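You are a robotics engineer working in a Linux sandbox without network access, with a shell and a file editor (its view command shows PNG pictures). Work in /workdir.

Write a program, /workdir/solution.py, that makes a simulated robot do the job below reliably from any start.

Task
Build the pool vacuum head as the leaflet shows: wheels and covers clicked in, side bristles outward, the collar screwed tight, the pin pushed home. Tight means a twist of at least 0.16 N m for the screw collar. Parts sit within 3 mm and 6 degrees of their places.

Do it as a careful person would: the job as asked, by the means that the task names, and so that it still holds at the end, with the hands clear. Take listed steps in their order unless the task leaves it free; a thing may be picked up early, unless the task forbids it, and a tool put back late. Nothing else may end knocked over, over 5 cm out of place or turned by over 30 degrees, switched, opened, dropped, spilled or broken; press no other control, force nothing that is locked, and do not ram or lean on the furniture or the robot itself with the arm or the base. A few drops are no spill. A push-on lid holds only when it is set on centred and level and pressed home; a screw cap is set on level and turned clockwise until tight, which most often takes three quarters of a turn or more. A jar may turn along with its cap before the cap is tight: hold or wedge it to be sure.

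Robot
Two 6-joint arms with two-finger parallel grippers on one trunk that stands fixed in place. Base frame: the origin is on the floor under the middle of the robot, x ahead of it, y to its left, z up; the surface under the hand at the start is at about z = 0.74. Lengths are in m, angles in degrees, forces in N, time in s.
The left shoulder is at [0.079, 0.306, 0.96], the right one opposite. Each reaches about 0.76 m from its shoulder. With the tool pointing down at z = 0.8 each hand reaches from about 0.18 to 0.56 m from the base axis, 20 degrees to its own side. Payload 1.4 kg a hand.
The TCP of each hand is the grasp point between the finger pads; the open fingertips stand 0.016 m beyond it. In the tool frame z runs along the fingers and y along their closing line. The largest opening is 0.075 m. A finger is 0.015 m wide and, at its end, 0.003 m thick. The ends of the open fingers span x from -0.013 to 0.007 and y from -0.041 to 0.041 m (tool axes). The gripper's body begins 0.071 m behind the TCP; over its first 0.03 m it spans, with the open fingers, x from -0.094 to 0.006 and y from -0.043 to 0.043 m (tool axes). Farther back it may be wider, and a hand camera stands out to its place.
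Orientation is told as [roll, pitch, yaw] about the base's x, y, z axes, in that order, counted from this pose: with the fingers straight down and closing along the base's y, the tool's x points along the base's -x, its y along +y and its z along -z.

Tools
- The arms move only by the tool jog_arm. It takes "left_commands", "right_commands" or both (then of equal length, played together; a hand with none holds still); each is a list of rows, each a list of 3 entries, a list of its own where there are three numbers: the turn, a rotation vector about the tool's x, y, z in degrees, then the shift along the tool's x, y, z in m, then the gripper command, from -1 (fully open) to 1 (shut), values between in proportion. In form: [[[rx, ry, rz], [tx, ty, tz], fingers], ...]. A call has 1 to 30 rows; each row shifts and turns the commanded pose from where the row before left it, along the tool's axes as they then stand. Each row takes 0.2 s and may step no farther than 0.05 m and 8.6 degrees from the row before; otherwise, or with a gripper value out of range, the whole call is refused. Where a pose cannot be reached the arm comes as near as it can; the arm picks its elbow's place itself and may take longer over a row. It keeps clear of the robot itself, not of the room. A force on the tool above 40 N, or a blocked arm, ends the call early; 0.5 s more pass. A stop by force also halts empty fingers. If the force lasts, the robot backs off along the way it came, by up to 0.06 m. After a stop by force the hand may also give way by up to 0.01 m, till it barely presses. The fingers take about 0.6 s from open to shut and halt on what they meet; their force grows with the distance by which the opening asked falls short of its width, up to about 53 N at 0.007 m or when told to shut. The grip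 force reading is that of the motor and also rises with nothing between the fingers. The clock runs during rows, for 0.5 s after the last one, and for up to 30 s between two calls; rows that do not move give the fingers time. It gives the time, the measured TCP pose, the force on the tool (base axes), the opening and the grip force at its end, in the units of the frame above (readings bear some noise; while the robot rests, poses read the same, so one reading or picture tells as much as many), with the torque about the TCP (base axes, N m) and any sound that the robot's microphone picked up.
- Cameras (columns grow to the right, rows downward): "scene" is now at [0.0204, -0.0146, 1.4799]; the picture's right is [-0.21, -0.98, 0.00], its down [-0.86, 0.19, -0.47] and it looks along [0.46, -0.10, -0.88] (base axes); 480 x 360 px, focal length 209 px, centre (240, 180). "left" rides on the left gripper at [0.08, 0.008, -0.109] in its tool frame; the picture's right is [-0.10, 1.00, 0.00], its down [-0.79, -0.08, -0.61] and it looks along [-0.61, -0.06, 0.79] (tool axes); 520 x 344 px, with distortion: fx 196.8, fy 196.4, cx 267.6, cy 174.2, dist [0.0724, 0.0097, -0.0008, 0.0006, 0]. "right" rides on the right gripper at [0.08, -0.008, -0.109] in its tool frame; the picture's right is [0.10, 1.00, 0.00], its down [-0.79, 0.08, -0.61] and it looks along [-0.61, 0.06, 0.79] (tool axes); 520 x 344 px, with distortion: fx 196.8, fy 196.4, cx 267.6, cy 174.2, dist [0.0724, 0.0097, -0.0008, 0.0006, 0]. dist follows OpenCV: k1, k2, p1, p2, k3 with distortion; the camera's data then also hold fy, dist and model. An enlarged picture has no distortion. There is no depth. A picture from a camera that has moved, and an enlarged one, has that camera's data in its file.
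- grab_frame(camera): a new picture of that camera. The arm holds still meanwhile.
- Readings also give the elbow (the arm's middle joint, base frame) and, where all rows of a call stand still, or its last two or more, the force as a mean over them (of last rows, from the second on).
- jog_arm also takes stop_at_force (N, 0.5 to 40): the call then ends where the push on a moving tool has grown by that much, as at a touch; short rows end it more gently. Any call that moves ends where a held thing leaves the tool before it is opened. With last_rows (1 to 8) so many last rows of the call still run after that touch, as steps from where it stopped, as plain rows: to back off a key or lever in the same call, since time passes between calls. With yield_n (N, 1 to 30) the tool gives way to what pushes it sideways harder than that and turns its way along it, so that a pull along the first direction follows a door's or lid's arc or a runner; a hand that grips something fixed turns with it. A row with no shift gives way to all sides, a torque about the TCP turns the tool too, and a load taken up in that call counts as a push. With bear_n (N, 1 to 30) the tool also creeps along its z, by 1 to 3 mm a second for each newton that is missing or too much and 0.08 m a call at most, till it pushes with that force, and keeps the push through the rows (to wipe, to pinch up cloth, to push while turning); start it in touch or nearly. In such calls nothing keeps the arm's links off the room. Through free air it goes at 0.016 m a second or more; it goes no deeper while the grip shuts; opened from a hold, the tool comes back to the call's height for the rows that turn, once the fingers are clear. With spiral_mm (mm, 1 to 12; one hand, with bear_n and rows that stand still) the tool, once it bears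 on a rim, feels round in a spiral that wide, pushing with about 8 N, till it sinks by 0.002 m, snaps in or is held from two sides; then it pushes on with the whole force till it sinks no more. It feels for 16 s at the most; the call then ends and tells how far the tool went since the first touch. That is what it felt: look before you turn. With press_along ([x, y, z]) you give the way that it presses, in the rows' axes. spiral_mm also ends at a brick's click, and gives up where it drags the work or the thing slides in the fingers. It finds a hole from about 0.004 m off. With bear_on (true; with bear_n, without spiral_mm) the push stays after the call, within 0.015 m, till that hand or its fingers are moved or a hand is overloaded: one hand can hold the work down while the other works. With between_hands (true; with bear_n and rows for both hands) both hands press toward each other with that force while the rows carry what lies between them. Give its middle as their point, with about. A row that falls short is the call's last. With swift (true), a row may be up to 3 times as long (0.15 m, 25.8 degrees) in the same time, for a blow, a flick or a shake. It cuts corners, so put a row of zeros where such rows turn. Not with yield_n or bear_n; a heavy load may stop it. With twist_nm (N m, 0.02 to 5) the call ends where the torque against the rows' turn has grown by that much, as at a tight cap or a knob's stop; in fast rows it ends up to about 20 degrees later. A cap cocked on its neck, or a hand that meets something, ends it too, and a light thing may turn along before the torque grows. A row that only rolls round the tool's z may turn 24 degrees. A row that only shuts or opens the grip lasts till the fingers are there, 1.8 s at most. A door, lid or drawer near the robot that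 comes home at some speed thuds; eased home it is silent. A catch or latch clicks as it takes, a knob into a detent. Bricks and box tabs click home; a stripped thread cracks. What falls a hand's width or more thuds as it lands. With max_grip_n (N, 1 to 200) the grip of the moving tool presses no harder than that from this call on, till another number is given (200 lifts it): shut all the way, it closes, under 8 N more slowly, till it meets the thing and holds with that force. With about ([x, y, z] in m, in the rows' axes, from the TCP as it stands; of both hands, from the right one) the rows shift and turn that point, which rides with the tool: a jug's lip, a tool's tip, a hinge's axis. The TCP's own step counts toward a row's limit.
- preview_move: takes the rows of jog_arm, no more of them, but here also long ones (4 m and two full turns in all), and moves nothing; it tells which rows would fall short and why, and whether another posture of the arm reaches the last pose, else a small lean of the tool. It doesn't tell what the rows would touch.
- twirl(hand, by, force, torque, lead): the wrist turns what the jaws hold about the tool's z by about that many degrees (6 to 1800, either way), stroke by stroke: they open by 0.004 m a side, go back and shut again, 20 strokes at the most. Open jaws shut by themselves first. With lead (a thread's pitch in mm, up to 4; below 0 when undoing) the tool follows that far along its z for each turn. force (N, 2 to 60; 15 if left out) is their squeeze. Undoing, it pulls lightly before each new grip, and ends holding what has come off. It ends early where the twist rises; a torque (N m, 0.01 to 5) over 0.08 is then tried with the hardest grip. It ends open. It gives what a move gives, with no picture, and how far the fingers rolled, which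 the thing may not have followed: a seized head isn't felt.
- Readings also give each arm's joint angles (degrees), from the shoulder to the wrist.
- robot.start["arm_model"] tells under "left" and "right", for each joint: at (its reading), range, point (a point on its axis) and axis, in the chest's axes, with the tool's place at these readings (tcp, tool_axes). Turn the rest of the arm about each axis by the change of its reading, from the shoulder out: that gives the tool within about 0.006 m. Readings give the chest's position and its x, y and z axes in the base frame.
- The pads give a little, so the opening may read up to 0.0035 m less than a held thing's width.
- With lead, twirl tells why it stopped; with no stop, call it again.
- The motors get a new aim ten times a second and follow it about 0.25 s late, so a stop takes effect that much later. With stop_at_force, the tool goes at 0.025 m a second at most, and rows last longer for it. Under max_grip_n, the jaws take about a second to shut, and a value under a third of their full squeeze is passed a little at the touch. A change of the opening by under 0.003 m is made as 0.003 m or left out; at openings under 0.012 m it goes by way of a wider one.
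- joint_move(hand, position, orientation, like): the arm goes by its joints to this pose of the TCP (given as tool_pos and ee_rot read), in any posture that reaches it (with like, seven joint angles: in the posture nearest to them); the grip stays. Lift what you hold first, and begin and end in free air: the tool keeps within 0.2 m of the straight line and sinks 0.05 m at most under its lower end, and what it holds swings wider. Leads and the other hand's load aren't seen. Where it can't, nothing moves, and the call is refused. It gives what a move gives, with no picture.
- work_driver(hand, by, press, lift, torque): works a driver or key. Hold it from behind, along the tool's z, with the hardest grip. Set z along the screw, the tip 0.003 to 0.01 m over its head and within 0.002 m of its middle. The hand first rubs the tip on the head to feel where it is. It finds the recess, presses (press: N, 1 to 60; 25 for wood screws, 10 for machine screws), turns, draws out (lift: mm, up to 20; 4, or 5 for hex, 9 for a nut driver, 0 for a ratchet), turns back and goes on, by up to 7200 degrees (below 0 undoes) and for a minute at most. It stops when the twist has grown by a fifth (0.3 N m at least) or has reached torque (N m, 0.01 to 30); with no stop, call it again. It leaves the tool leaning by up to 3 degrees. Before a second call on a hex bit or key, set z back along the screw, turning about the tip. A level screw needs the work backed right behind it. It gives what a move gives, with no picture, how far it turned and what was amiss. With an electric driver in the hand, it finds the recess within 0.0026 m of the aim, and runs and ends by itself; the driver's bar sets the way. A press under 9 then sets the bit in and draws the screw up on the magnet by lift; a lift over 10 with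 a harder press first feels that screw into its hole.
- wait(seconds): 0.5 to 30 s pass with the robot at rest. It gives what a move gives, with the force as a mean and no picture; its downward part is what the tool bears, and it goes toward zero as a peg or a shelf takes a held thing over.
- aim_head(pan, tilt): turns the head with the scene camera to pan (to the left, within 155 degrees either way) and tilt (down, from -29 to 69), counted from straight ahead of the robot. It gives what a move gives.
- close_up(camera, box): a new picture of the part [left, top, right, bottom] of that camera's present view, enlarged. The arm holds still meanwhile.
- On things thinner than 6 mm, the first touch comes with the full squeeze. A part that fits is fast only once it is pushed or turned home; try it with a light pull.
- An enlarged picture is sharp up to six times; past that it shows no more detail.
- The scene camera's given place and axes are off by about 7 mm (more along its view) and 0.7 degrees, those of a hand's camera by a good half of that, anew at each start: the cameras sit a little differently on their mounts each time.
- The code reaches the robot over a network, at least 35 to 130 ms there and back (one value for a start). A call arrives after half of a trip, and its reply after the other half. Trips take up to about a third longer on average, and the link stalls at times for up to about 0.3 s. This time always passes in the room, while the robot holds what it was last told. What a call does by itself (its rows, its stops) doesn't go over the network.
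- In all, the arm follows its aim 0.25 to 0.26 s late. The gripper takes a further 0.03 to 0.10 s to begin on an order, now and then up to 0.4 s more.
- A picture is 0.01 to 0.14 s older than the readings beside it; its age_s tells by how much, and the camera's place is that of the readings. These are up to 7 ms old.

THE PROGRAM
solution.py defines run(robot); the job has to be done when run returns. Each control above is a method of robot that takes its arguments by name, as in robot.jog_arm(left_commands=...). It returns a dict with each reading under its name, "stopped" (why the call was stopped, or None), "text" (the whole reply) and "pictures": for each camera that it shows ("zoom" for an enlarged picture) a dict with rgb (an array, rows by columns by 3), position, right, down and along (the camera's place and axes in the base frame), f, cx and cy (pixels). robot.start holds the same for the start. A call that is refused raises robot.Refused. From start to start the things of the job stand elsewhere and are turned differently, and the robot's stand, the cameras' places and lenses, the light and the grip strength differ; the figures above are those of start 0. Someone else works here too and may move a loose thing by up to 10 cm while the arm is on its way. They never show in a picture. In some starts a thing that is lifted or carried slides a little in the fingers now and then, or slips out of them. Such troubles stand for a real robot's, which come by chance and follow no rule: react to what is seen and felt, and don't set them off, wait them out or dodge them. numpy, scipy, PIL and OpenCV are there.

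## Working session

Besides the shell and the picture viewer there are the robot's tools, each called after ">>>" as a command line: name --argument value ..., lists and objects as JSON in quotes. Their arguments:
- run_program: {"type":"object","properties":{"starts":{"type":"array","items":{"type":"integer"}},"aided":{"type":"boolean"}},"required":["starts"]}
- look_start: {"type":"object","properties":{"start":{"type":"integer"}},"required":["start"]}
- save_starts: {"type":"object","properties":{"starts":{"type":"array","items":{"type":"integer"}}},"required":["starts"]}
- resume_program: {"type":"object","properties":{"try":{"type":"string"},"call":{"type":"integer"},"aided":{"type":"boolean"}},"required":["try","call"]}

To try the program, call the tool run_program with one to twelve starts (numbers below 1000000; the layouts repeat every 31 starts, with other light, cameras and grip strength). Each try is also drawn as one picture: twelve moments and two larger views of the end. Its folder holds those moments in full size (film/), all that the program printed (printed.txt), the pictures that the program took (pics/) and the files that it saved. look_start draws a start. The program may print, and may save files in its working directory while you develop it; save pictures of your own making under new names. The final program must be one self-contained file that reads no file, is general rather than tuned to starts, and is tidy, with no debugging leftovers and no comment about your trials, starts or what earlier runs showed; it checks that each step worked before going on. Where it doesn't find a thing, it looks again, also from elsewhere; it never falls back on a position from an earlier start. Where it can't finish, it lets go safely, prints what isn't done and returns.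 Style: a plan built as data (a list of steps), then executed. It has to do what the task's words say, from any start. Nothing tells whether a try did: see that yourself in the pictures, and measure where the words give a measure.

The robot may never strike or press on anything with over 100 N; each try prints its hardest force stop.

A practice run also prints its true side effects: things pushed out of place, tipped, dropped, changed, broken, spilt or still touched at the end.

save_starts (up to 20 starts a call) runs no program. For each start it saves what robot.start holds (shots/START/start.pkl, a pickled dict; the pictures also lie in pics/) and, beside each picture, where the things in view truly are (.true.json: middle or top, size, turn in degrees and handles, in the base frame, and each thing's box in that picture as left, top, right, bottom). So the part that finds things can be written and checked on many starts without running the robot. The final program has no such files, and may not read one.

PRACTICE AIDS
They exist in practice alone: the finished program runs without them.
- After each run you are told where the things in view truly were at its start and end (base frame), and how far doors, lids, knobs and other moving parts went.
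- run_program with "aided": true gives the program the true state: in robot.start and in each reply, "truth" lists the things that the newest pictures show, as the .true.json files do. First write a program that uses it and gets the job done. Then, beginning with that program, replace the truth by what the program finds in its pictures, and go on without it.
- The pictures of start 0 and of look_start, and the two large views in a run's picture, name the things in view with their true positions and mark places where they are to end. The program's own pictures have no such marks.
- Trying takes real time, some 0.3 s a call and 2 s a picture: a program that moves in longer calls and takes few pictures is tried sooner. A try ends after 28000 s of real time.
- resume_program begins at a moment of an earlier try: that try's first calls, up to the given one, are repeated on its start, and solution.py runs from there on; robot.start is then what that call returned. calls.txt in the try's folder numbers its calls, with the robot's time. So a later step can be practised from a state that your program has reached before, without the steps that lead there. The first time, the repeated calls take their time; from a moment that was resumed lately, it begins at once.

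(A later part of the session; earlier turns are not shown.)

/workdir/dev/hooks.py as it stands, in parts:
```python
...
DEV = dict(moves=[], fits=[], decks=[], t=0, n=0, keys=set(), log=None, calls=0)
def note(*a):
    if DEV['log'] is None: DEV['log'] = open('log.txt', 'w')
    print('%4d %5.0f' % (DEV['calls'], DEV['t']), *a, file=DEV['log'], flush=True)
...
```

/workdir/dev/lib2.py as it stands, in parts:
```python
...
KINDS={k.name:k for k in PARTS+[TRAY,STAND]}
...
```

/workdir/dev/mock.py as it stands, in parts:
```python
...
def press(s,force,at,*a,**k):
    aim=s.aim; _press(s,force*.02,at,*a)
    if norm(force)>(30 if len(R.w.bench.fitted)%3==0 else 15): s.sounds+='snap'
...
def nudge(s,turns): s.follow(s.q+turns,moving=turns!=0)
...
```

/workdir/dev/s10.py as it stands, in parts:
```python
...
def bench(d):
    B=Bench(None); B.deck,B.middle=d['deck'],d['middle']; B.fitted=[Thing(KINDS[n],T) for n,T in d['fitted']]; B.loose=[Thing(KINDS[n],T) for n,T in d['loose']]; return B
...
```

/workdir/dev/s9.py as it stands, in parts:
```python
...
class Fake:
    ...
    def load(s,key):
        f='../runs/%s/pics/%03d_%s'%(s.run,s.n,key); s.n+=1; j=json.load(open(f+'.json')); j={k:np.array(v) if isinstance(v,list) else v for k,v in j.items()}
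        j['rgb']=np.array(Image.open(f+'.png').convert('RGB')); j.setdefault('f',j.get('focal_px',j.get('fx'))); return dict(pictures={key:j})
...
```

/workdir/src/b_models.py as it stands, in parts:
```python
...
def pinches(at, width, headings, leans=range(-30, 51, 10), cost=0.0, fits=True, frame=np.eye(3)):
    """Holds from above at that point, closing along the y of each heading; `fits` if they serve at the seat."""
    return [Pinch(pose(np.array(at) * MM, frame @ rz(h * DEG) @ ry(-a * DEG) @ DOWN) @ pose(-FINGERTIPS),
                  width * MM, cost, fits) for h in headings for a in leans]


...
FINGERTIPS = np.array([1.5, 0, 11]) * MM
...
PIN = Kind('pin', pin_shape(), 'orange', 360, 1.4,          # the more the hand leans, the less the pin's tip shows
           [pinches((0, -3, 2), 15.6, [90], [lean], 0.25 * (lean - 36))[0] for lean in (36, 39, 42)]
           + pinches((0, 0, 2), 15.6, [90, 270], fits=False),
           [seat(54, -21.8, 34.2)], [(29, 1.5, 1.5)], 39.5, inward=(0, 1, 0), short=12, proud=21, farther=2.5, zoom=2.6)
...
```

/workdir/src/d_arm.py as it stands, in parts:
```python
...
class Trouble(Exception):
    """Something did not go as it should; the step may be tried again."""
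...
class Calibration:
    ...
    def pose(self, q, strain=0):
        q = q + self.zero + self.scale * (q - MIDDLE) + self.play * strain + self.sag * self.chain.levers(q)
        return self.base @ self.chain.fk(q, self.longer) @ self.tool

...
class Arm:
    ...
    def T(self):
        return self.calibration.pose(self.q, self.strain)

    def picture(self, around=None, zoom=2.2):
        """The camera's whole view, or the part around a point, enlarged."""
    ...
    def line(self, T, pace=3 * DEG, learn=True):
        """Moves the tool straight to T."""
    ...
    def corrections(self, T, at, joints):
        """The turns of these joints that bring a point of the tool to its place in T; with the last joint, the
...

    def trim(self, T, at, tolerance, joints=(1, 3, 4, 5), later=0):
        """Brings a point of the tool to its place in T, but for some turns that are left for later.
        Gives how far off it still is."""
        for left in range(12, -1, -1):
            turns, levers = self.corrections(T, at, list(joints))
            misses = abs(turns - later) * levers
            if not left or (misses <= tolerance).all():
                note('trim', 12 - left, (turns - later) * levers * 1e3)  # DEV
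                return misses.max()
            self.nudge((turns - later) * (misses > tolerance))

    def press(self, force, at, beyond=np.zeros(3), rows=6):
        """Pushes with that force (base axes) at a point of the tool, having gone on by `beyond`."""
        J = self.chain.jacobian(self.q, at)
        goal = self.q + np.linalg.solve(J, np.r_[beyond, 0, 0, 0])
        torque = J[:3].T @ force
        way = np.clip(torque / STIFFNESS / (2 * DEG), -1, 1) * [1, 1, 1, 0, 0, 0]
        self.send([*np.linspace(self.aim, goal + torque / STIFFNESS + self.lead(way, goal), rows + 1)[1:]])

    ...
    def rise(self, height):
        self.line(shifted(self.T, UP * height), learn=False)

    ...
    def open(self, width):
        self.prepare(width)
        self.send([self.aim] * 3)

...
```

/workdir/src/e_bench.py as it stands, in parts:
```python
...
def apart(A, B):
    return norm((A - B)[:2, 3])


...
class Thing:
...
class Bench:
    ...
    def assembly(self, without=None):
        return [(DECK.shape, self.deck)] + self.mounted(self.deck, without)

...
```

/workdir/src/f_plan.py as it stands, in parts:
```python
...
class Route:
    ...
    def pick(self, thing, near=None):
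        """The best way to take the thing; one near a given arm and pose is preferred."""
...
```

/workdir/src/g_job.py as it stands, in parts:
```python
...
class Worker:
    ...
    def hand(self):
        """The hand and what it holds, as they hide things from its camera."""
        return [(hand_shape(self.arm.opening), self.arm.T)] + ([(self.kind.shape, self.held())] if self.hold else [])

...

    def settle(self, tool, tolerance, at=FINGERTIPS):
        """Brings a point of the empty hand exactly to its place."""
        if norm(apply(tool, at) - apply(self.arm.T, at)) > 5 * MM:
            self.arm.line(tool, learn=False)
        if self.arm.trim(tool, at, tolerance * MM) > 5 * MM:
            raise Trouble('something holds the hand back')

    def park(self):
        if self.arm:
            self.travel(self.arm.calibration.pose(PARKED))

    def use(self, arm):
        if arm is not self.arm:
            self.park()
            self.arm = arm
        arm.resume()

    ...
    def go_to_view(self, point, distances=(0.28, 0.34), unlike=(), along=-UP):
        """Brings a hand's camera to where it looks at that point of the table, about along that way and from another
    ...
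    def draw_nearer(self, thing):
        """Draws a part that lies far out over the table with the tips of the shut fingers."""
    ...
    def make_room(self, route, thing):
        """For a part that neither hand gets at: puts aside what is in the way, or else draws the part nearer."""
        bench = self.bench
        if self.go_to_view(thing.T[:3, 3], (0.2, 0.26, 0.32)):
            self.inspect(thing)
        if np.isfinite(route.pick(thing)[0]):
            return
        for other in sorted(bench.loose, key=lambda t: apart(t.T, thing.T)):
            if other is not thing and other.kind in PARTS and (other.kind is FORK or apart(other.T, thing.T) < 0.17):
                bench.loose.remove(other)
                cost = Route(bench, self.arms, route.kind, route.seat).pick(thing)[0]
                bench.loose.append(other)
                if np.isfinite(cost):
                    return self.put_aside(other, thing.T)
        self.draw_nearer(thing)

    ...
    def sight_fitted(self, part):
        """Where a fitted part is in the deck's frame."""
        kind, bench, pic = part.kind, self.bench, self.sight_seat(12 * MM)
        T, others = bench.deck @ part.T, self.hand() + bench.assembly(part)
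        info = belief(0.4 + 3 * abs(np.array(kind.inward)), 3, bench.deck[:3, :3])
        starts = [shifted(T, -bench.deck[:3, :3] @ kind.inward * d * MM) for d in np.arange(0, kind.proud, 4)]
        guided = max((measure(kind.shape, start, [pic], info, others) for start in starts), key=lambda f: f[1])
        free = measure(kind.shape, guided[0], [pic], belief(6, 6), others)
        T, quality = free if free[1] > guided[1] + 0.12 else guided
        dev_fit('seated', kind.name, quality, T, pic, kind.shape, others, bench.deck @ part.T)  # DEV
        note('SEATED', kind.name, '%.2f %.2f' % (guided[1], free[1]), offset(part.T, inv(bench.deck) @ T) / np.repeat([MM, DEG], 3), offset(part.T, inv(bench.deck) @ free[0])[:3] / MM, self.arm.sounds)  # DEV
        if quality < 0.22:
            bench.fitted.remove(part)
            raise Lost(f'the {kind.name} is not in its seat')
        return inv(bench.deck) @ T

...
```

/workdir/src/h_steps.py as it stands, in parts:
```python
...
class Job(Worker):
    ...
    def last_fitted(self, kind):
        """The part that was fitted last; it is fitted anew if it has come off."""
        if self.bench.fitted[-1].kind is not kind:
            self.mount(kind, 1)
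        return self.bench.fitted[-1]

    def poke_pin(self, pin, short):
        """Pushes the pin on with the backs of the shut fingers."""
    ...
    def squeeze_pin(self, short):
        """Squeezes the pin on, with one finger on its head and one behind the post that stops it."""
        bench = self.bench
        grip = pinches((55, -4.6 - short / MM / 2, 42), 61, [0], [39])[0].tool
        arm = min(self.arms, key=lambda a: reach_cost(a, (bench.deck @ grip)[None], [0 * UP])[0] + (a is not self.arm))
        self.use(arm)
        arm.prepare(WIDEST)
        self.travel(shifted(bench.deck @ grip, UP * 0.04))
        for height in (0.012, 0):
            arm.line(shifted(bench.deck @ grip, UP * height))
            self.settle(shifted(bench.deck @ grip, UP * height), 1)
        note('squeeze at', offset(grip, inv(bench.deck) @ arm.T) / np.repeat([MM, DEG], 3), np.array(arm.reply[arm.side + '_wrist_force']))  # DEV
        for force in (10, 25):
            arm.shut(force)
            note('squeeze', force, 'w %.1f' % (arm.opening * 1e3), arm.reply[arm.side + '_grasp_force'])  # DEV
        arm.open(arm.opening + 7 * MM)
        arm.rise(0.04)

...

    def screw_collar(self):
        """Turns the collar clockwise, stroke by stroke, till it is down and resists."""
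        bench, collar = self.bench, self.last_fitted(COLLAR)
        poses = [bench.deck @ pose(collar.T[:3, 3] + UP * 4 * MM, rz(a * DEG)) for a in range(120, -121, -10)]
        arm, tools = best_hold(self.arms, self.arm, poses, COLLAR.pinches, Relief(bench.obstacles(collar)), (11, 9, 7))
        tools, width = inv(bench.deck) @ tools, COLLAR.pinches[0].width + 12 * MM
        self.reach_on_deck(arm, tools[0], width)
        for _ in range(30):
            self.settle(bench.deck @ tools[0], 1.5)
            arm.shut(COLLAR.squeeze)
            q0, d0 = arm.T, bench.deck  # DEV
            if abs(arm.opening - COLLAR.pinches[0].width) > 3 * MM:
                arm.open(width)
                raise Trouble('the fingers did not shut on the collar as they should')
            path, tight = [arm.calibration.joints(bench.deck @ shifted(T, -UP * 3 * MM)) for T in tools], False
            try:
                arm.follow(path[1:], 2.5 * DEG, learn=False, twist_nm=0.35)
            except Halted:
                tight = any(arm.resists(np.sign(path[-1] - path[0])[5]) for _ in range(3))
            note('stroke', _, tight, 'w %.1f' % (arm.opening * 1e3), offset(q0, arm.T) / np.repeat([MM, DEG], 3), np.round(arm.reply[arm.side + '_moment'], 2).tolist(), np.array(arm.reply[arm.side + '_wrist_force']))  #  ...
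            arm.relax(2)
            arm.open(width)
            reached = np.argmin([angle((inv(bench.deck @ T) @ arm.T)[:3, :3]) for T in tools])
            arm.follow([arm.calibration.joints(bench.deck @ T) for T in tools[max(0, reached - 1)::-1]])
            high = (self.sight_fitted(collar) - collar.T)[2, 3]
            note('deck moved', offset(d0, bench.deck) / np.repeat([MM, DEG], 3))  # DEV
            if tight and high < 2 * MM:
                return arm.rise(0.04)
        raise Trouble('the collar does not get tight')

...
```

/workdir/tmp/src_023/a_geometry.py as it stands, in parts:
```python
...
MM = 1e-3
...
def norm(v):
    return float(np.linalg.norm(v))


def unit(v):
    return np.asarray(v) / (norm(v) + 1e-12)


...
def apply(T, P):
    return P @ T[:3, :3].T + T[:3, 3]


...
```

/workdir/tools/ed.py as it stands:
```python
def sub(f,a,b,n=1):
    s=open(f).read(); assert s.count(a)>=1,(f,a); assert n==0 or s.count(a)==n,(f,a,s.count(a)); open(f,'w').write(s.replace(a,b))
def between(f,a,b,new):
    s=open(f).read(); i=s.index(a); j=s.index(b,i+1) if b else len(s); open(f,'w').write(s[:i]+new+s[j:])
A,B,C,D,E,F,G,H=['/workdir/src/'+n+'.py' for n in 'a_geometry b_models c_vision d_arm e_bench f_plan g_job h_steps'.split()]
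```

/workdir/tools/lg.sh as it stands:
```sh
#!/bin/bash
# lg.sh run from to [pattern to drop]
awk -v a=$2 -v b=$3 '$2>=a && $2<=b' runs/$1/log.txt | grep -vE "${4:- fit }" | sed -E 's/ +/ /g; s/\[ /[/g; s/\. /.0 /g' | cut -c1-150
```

View /workdir/tmp/m.png

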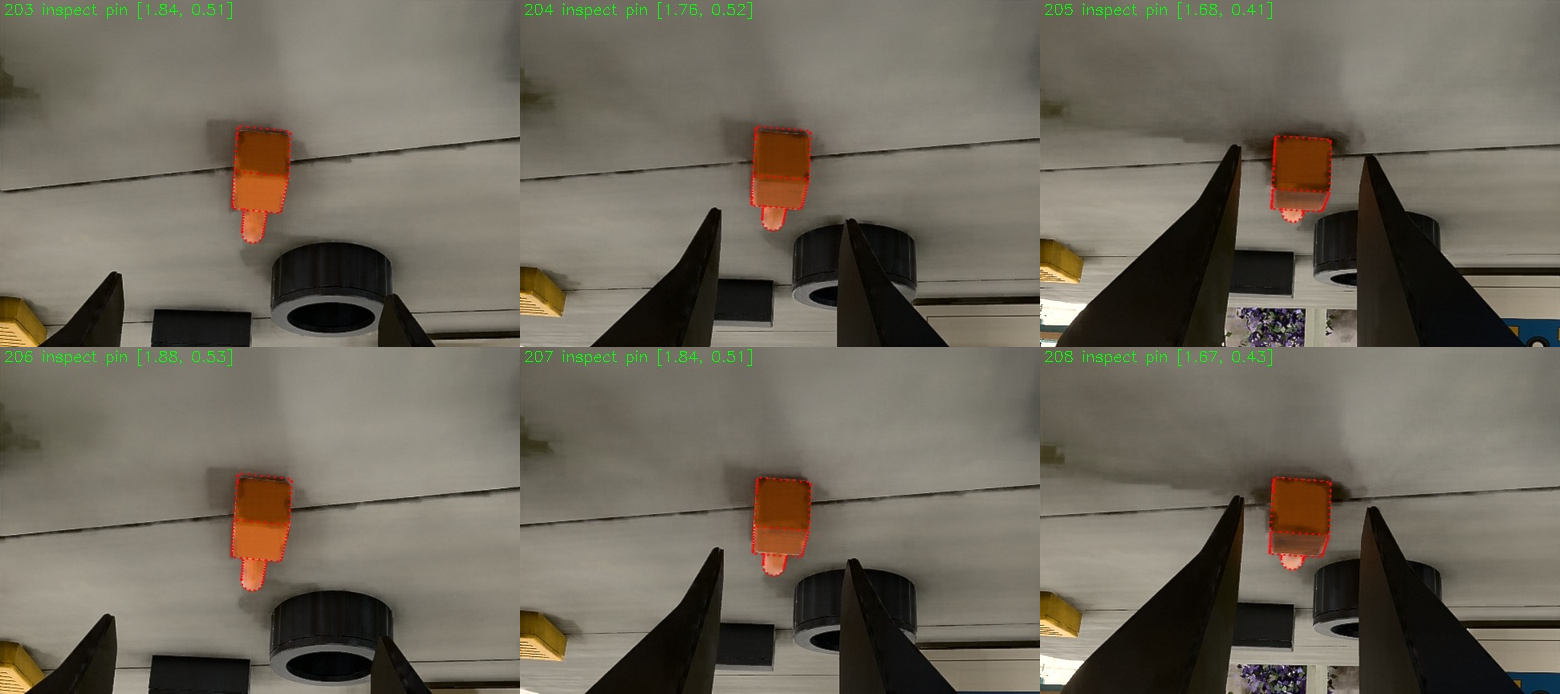

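```bash
cd /workdir; cat > /tmp/e4.py <<'EOF'
from ed import *
between(D,'    def trim(self','    def press(self','''    def trim(self, T, at, tolerance, joints=(1, 3, 4, 5), later=0):
        """Brings a point of the tool to its place in T, but for some turns that are left for later."""
        for _ in range(12):
            turns, levers = self.corrections(T, at, list(joints))
            off = abs(turns - later) * levers > tolerance
            if not off.any():
                break
            self.nudge((turns - later) * off)
        note('trim', _, (turns - later) * levers * 1e3)  # DEV

''')
between(G,'    def settle(self','    def park(self','''    def settle(self, tool, tolerance, at=FINGERTIPS):
        """Brings a point of the empty hand to its place, within so many mm."""
        if norm(apply(tool - self.arm.T, at)) > 5 * MM:
            self.arm.line(tool, learn=False)
        self.arm.trim(tool, at, tolerance * MM)
        if norm(apply(tool - self.arm.T, at)) > 6 * MM:
            raise Trouble('something holds the hand back')

''')
sub(B,"pinches((0, -3, 2), 15.6, [90], [lean]","pinches((0, -4, 3.5), 15.6, [90], [lean]")
sub(B,"+ pinches((0, 0, 2), 15.6, [90, 270], fits=False)","+ pinches((0, 0, 3), 15.6, [90, 270], fits=False)")
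sub(G,'''        T, others = bench.deck @ part.T, self.hand() + bench.assembly(part)
''','''        T, others = bench.deck @ part.T, self.hand() + bench.assembly(part)
        if kind is PIN:
            pic = self.arm.picture(T[:3, 3], 4.5)
''')
between(H,'''        arm.open(arm.opening + 7 * MM)''','    def screw_collar','''        home = 52.5 * MM < arm.opening < 54.8 * MM
        arm.open(arm.opening + 7 * MM)
        arm.rise(0.04)
        return home

    def pin_shortfall(self, pin):
        self.go_to_view((self.bench.deck @ pin.T)[:3, 3], (0.22, 0.26, 0.3), along=unit([0, 0.4, -1]))
        return (pin.T - self.sight_fitted(pin))[1, 3]

    def push_pin(self):
        """Pushes the pin till it is seen to be home. If it sticks, the deck would slide, so then it is squeezed."""
        pin = self.last_fitted(PIN)
        short = self.pin_shortfall(pin)
        for squeeze in (False, False, True, False, True):
            if not squeeze or short > 14 * MM:
                self.poke_pin(pin, short)
            elif self.squeeze_pin(short):
                return
            short = self.pin_shortfall(pin)
            if short < 1.8 * MM:
                return
        raise Trouble('the pin does not go home')

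''')
EOF
cd tools; PYTHONPATH=. python /tmp/e4.py; cd ..; tools/lg.sh 021_start103 1340 1510 "trim|xx" | cut -c1-140; cat > dev/t2.py <<'EOF'
from lib2 import *
S=pickle.load(open('../runs/021_start103/state/11.pkl','rb'))
class R: pass
r=R(); st=S['start']; r.start=dict(st, pictures={k: dict(v, rgb=np.zeros(v['rgb'], np.uint8)) for k, v in st['pictures'].items()})
w=Job(r); b=w.bench
for a,s in zip(w.arms,S['arms']): a.calibration.use(s['cal']); a.q=s['q']
b.deck,b.middle=S['deck'],S['middle']; b.loose=[Thing(KINDS[n],T) for n,T in S['loose']]; b.fitted=[Thing(KINDS[n],T) for n,T in S['fitted']]
for t in b.loose: print(t.kind.name,t.T[:3,3]*1e3)
print(w.arms[1].chain.root)
EOF
cd dev; python t2.py
```

```text
 831 1347 fit 278 held cover 0.76 [384.3 -219.3 787.6]
 831 1347 standing 19.2 [4.7 0.1] [0.5 -1.2 0.1]
 841 1361 fit 280 held cover 0.75 [378.6 -220.3 775.8]
 841 1361 standing 8.0 [-0.8 -0.7] [0.3 0.6 0.0 ]
 841 1361 GATE 11.9 aim [0.2 -0.6] passed
 843 1363 fit 282 held cover 0.76 [379.3 -219.3 770.2]
 843 1363 standing 2.2 [-0.3 -0.3] [0.1 -0.2 -0.1]
 844 1365 press 10 [4.0 0.0 14.5]
 845 1365 HEARD snap
 845 1367 press 20 [2.6 2.8 18.6]
 848 1372 STATE 11
 848 1372 STEP 12 fit the cover no.0 4 real 2923 cpu 131
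 852 1380 fit 283 inspect cover [2.57, 0.76] [760.6 -510.4 747.3]
 852 1380 pull right [760.6 -510.4 747.3] [771.9 -513.8 762.9] [-67.0 20.1 -0.0 ] [-21.2 85.6 36.1 -2.2 87.3 86.7]
 875 1435 fit 284 inspect cover [2.59, 0.77] [752.4 -511.3 747.5]
 875 1435 pull right [752.4 -511.3 747.5] [771.8 -517.2 763.1] [-67.0 20.4 -0.0 ] [-13.1 85.9 35.6 -2.3 94.2 -88.6]
 899 1491 fit 285 inspect cover [2.06, 0.59] [703.4 -493.9 747.0 ]
 899 1491 TROUBLE Trouble('the cover is out of reach') 
 905 1500 fit 286 inspect cover [2.56, 0.75] [704.4 -490.3 747.1]
 909 1506 fit 287 inspect cover [2.01, 0.59] [703.1 -495.6 746.8]
 909 1506 TROUBLE Trouble('the cover is out of reach') 
fork [ 547.68 -321.92  801.73]
swivel [518.79 -71.77 770.25]
collar [ 600.95 -252.79  751.67]
tray [427.59  86.05 737.6 ]
cover [ 755.73 -510.47  747.3 ]
ring [576.37 -22.9  755.69]
pin [ 492.69 -532.26  747.63]
stand [568.93 -22.45 740.11]
brush [ 419.64 -468.82  752.95]
brush [ 560.77 -591.04  752.15]
[ 0.06 -0.3   0.96]
```

```bash
cd /workdir; cat > /tmp/e5.py <<'EOF'
from ed import *
sub(G,'''        if np.isfinite(route.pick(thing)[0]):
            return
        for other in sorted''','''        if np.isfinite(route.pick(thing)[0]):
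            at_limit = all(apart(thing.T, pose(arm.chain.root)) > 0.65 for arm in self.arms)
            return self.draw_nearer(thing) if at_limit else None
        for other in sorted''')
EOF
cd tools; PYTHONPATH=. python /tmp/e5.py; cd ..; for s in 124 127 128 129 131 134 136 141; do echo == $s; awk '/STEP 20/,/STATE 20/' runs/024_start$s/log.txt | grep -E "standing|GATE" | sed -E 's/ +/ /g; s/\[ /[/g; s/ \]/]/g; s/^ //' | cut -d' ' -f3- | awk '/GATE/{print a" | "b" | "c" => "$4,$5,$NF} {a=b;b=c;c=$2" "$3" "$4}'; done
```

```text
== 124
38.6 [2.8 0.] | 33.6 [2. -1.1] | 33.3 [2.3 -0.9] => [0. 0.] BLOCKED
37.2 [3. -0.1] | 26.7 [-1.1 -1.6] | 20.6 [0. -1.] => [-0.2 0.] passed
37.5 [3.7 -0.1] | 31.0 [1.1 -1.6] | 21.4 [-0.3 -0.2] => [0. 0.] passed
34.7 [2.5 -0.1] | 31.8 [1.3 0.] | 20.1 [-0.5 -0.8] => [0. 0.] passed
== 127
34.7 [4.9 0.2] | 33.6 [3.6 0.1] | 33.1 [2.4 -1.] => [0. 0.] BLOCKED
36.6 [4.5 -0.6] | 31.5 [2. -0.3] | 32.1 [3.1 -1.5] => [0. 0.] BLOCKED
36.1 [4.9 0.1] | 27.6 [-0.2 -1.1] | 19.2 [0.2 -2.1] => [-0.2 0.] passed
36.1 [5.1 -0.] | 33.5 [3.3 -1.1] | 33.4 [3.2 -1.1] => [0. 0.] BLOCKED
36.5 [5.5 0.3] | 26.3 [-1.2 -1.6] | 21.1 [0.4 -1.3] => [0. 0.] passed
36.9 [5.2 0.5] | 33.2 [4. -0.5] | 34.0 [4.3 -2.4] => [0. 0.] BLOCKED
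36.4 [5.2 -0.5] | 32.0 [1.8 -0.6] | 18.3 [0.1 -0.8] => [0. 0.] passed
== 128
36.9 [5.9 0.8] | 34.0 [3.3 -0.1] | 33.6 [3.5 -1.] => [0. 0.] BLOCKED
34.8 [3.3 0.1] | 25.8 [-0.7 -2.1] | 23.6 [1. -1.] => [0. 0.] passed
37.7 [4.2 -0.5] | 32.1 [1. -0.3] | 31.6 [1.3 -0.3] => [0. 0.] BLOCKED
34.7 [3.3 0.6] | 27.1 [-0.1 -1.5] | 21.5 [0.8 -1.5] => [-0.2 0.2] passed
36.4 [3.2 0.3] | 34.0 [3.7 0.] | 33.9 [3.6 -0.8] => [0. 0.] BLOCKED
35.0 [2.7 0.3] | 31.0 [1.2 -0.8] | 18.2 [0. -1.5] => [0. 0.] passed
== 129
35.1 [6.3 0.3] | 28.8 [0.5 -0.4] | 19.8 [0. -1.2] => [0. 0.] passed
35.2 [6.3 -0.2] | 27.2 [-1. -0.7] | 21.5 [0.7 -0.6] => [0. 0.] passed
35.2 [4.6 0.7] | 27.2 [-0.3 -0.5] | 19.0 [0.6 -1.4] => [0. 0.] passed
== 131
35.0 [4.1 0.3] | 33.4 [4.2 -1.1] | 33.9 [4.2 -0.9] => [0. 0.] BLOCKED
34.9 [3.3 -0.2] | 28.5 [0. -2.] | 22.8 [-0.3 -1.1] => [0. 0.] passed
35.2 [3. -0.1] | 33.3 [3.8 -1.] | 33.6 [3.3 -0.9] => [0. 0.] BLOCKED
35.8 [4.1 -0.1] | 32.3 [2.4 -0.1] | 31.9 [2.9 -1.5] => [0. 0.] BLOCKED
36.1 [5. -0.2] | 25.9 [-1.3 -2.1] | 21.4 [-0. -1.4] => [0. 0.] passed
37.1 [4.9 0.4] | 33.6 [2.8 0.1] | 33.7 [6.1 -0.5] => [0. 0.] BLOCKED
34.6 [3.9 0.8] | 27.2 [-0.6 -1.2] | 20.5 [0.4 -0.9] => [0. 0.] passed
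== 134
37.7 [3.2 0.3] | 28.9 [0.4 -1.2] | 20.6 [0.3 -0.3] => [0. 0.] passed
38.3 [2.3 0.7] | 32.6 [1.7 -0.1] | 32.5 [1.7 -0.1] => [0. 0.] BLOCKED
35.8 [2.6 0.3] | 29.4 [0.6 -1.2] | 20.5 [0.1 -0.7] => [-0.2 0.] passed
37.7 [3.4 0.5] | 31.0 [1.1 0.4] | 29.2 [4. 0.7] => [0. 0.] BLOCKED
36.4 [2.2 0.3] | 30.8 [0.5 -0.3] | 21.7 [1.1 -0.2] => [0. 0.] passed
== 136
38.2 [4.2 -0.6] | 27.8 [0.1 -0.] | 19.1 [0.6 -0.4] => [0. 0.] passed
36.3 [3.3 0.1] | 31.3 [1.2 -1.2] | 31.0 [1.3 -1.2] => [0. 0.] BLOCKED
36.5 [1.8 1.6] | 27.9 [-0.5 -1.2] | 18.9 [0.2 -0.5] => [0. 0.2] passed
36.9 [3.8 0.8] | 34.0 [2. -0.8] | 33.4 [2. -0.8] => [0. 0.] BLOCKED
36.2 [3.8 0.8] | 30.7 [0.7 -0.5] | 30.4 [0.9 -0.4] => [-0.2 0.] BLOCKED
35.5 [2.8 0.8] | 27.6 [-0.8 -0.6] | 23.9 [1. -0.2] => [-0.4 0.4] passed
== 141
39.1 [5.8 0.4] | 30.5 [1.1 -0.1] | 29.2 [2.4 -0.9] => [0. 0.] BLOCKED
34.6 [3.6 1.] | 28.7 [-1.5 -1.8] | 18.6 [-0.4 -1.4] => [-0.2 0.] passed
35.6 [4.8 0.1] | 32.2 [2.9 -0.7] | 31.9 [3. -1.3] => [0. 0.] BLOCKED
36.6 [4.4 0.4] | 27.9 [-0.6 -1.9] | 20.7 [0. -1.2] => [0. 0.] passed
34.6 [3.1 0.2] | 28.4 [-1.3 -1.3] | 20.2 [-0.6 -0.7] => [0. 0.] passed
```

```bash
cd /workdir; wc -l src/*.py; ls; ls dev tools runs | head -150
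```

```text
   186 src/a_geometry.py
   316 src/b_models.py
   343 src/c_vision.py
   345 src/d_arm.py
   263 src/e_bench.py
   290 src/f_plan.py
   582 src/g_job.py
   225 src/h_steps.py
  2550 total
dev
pics
runs
shots
solution.py
src
start0
tmp
tools
dev:
base.py
draw.py
f1.py
full.py
g1.py
g10.py
g11.py
g12.py
g13.py
g14.py
g15.py
g2.py
g3.py
g4.py
g5.py
g6.py
g7.py
g8.py
g9.py
geofit.py
geofit2.py
h1.py
h10.py
h11.py
h12.py
h13.py
h2.py
h3.py
h4.py
h5.py
h6.py
h7.py
h8.py
h9.py
hooks.py
i1.py
i2.py
i3.py
i4.py
i5.py
i6.py
j1.py
j2.py
j3.py
j4.py
j5.py
j6.py
k1.py
k10.py
k2.py
k3.py
k4.py
k5.py
k6.py
k7.py
k8.py
k9.py
l1.py
l2.py
l3.py
l4.py
lib.py
lib2.py
m1.py
m2.py
main1.py
main2.py
mock.py
mockd.py
mockx.py
mv.py
n1.py
n2.py
n3.py
n4.py
n5.py
n6.py
n7.py
n8.py
o1.py
p1.py
p2.py
p3.py
p4.py
p5.py
parts.py
probe1.py
q1.py
q2.py
q3.py
q4.py
q5.py
q6.py
q7.py
q8.py
r1.py
s1.py
s10.py
s2.py
s3.py
s4.py
s5.py
s6.py
s7.py
s8.py
s9.py
shapes.py
t1.py
t2.py
v1.py
v2.py
v3.py
v4.py
vis.py
x1.py
x17.py
x18.py
x19.py
x2.py
x20.py
x21.py
x22.py
x24.py
x3.py
x4.py
x5.py
x6.py
x_nudge.py
x_scene.py

runs:
002_start0
003_start0
004_start13
005_start1
005_start5
005_start6
005_start8
006_start13
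006_start2
006_start3
007_start12
007_start2
008_start13
008_start2
008_start5
009_start31
009_start33
009_start34
```

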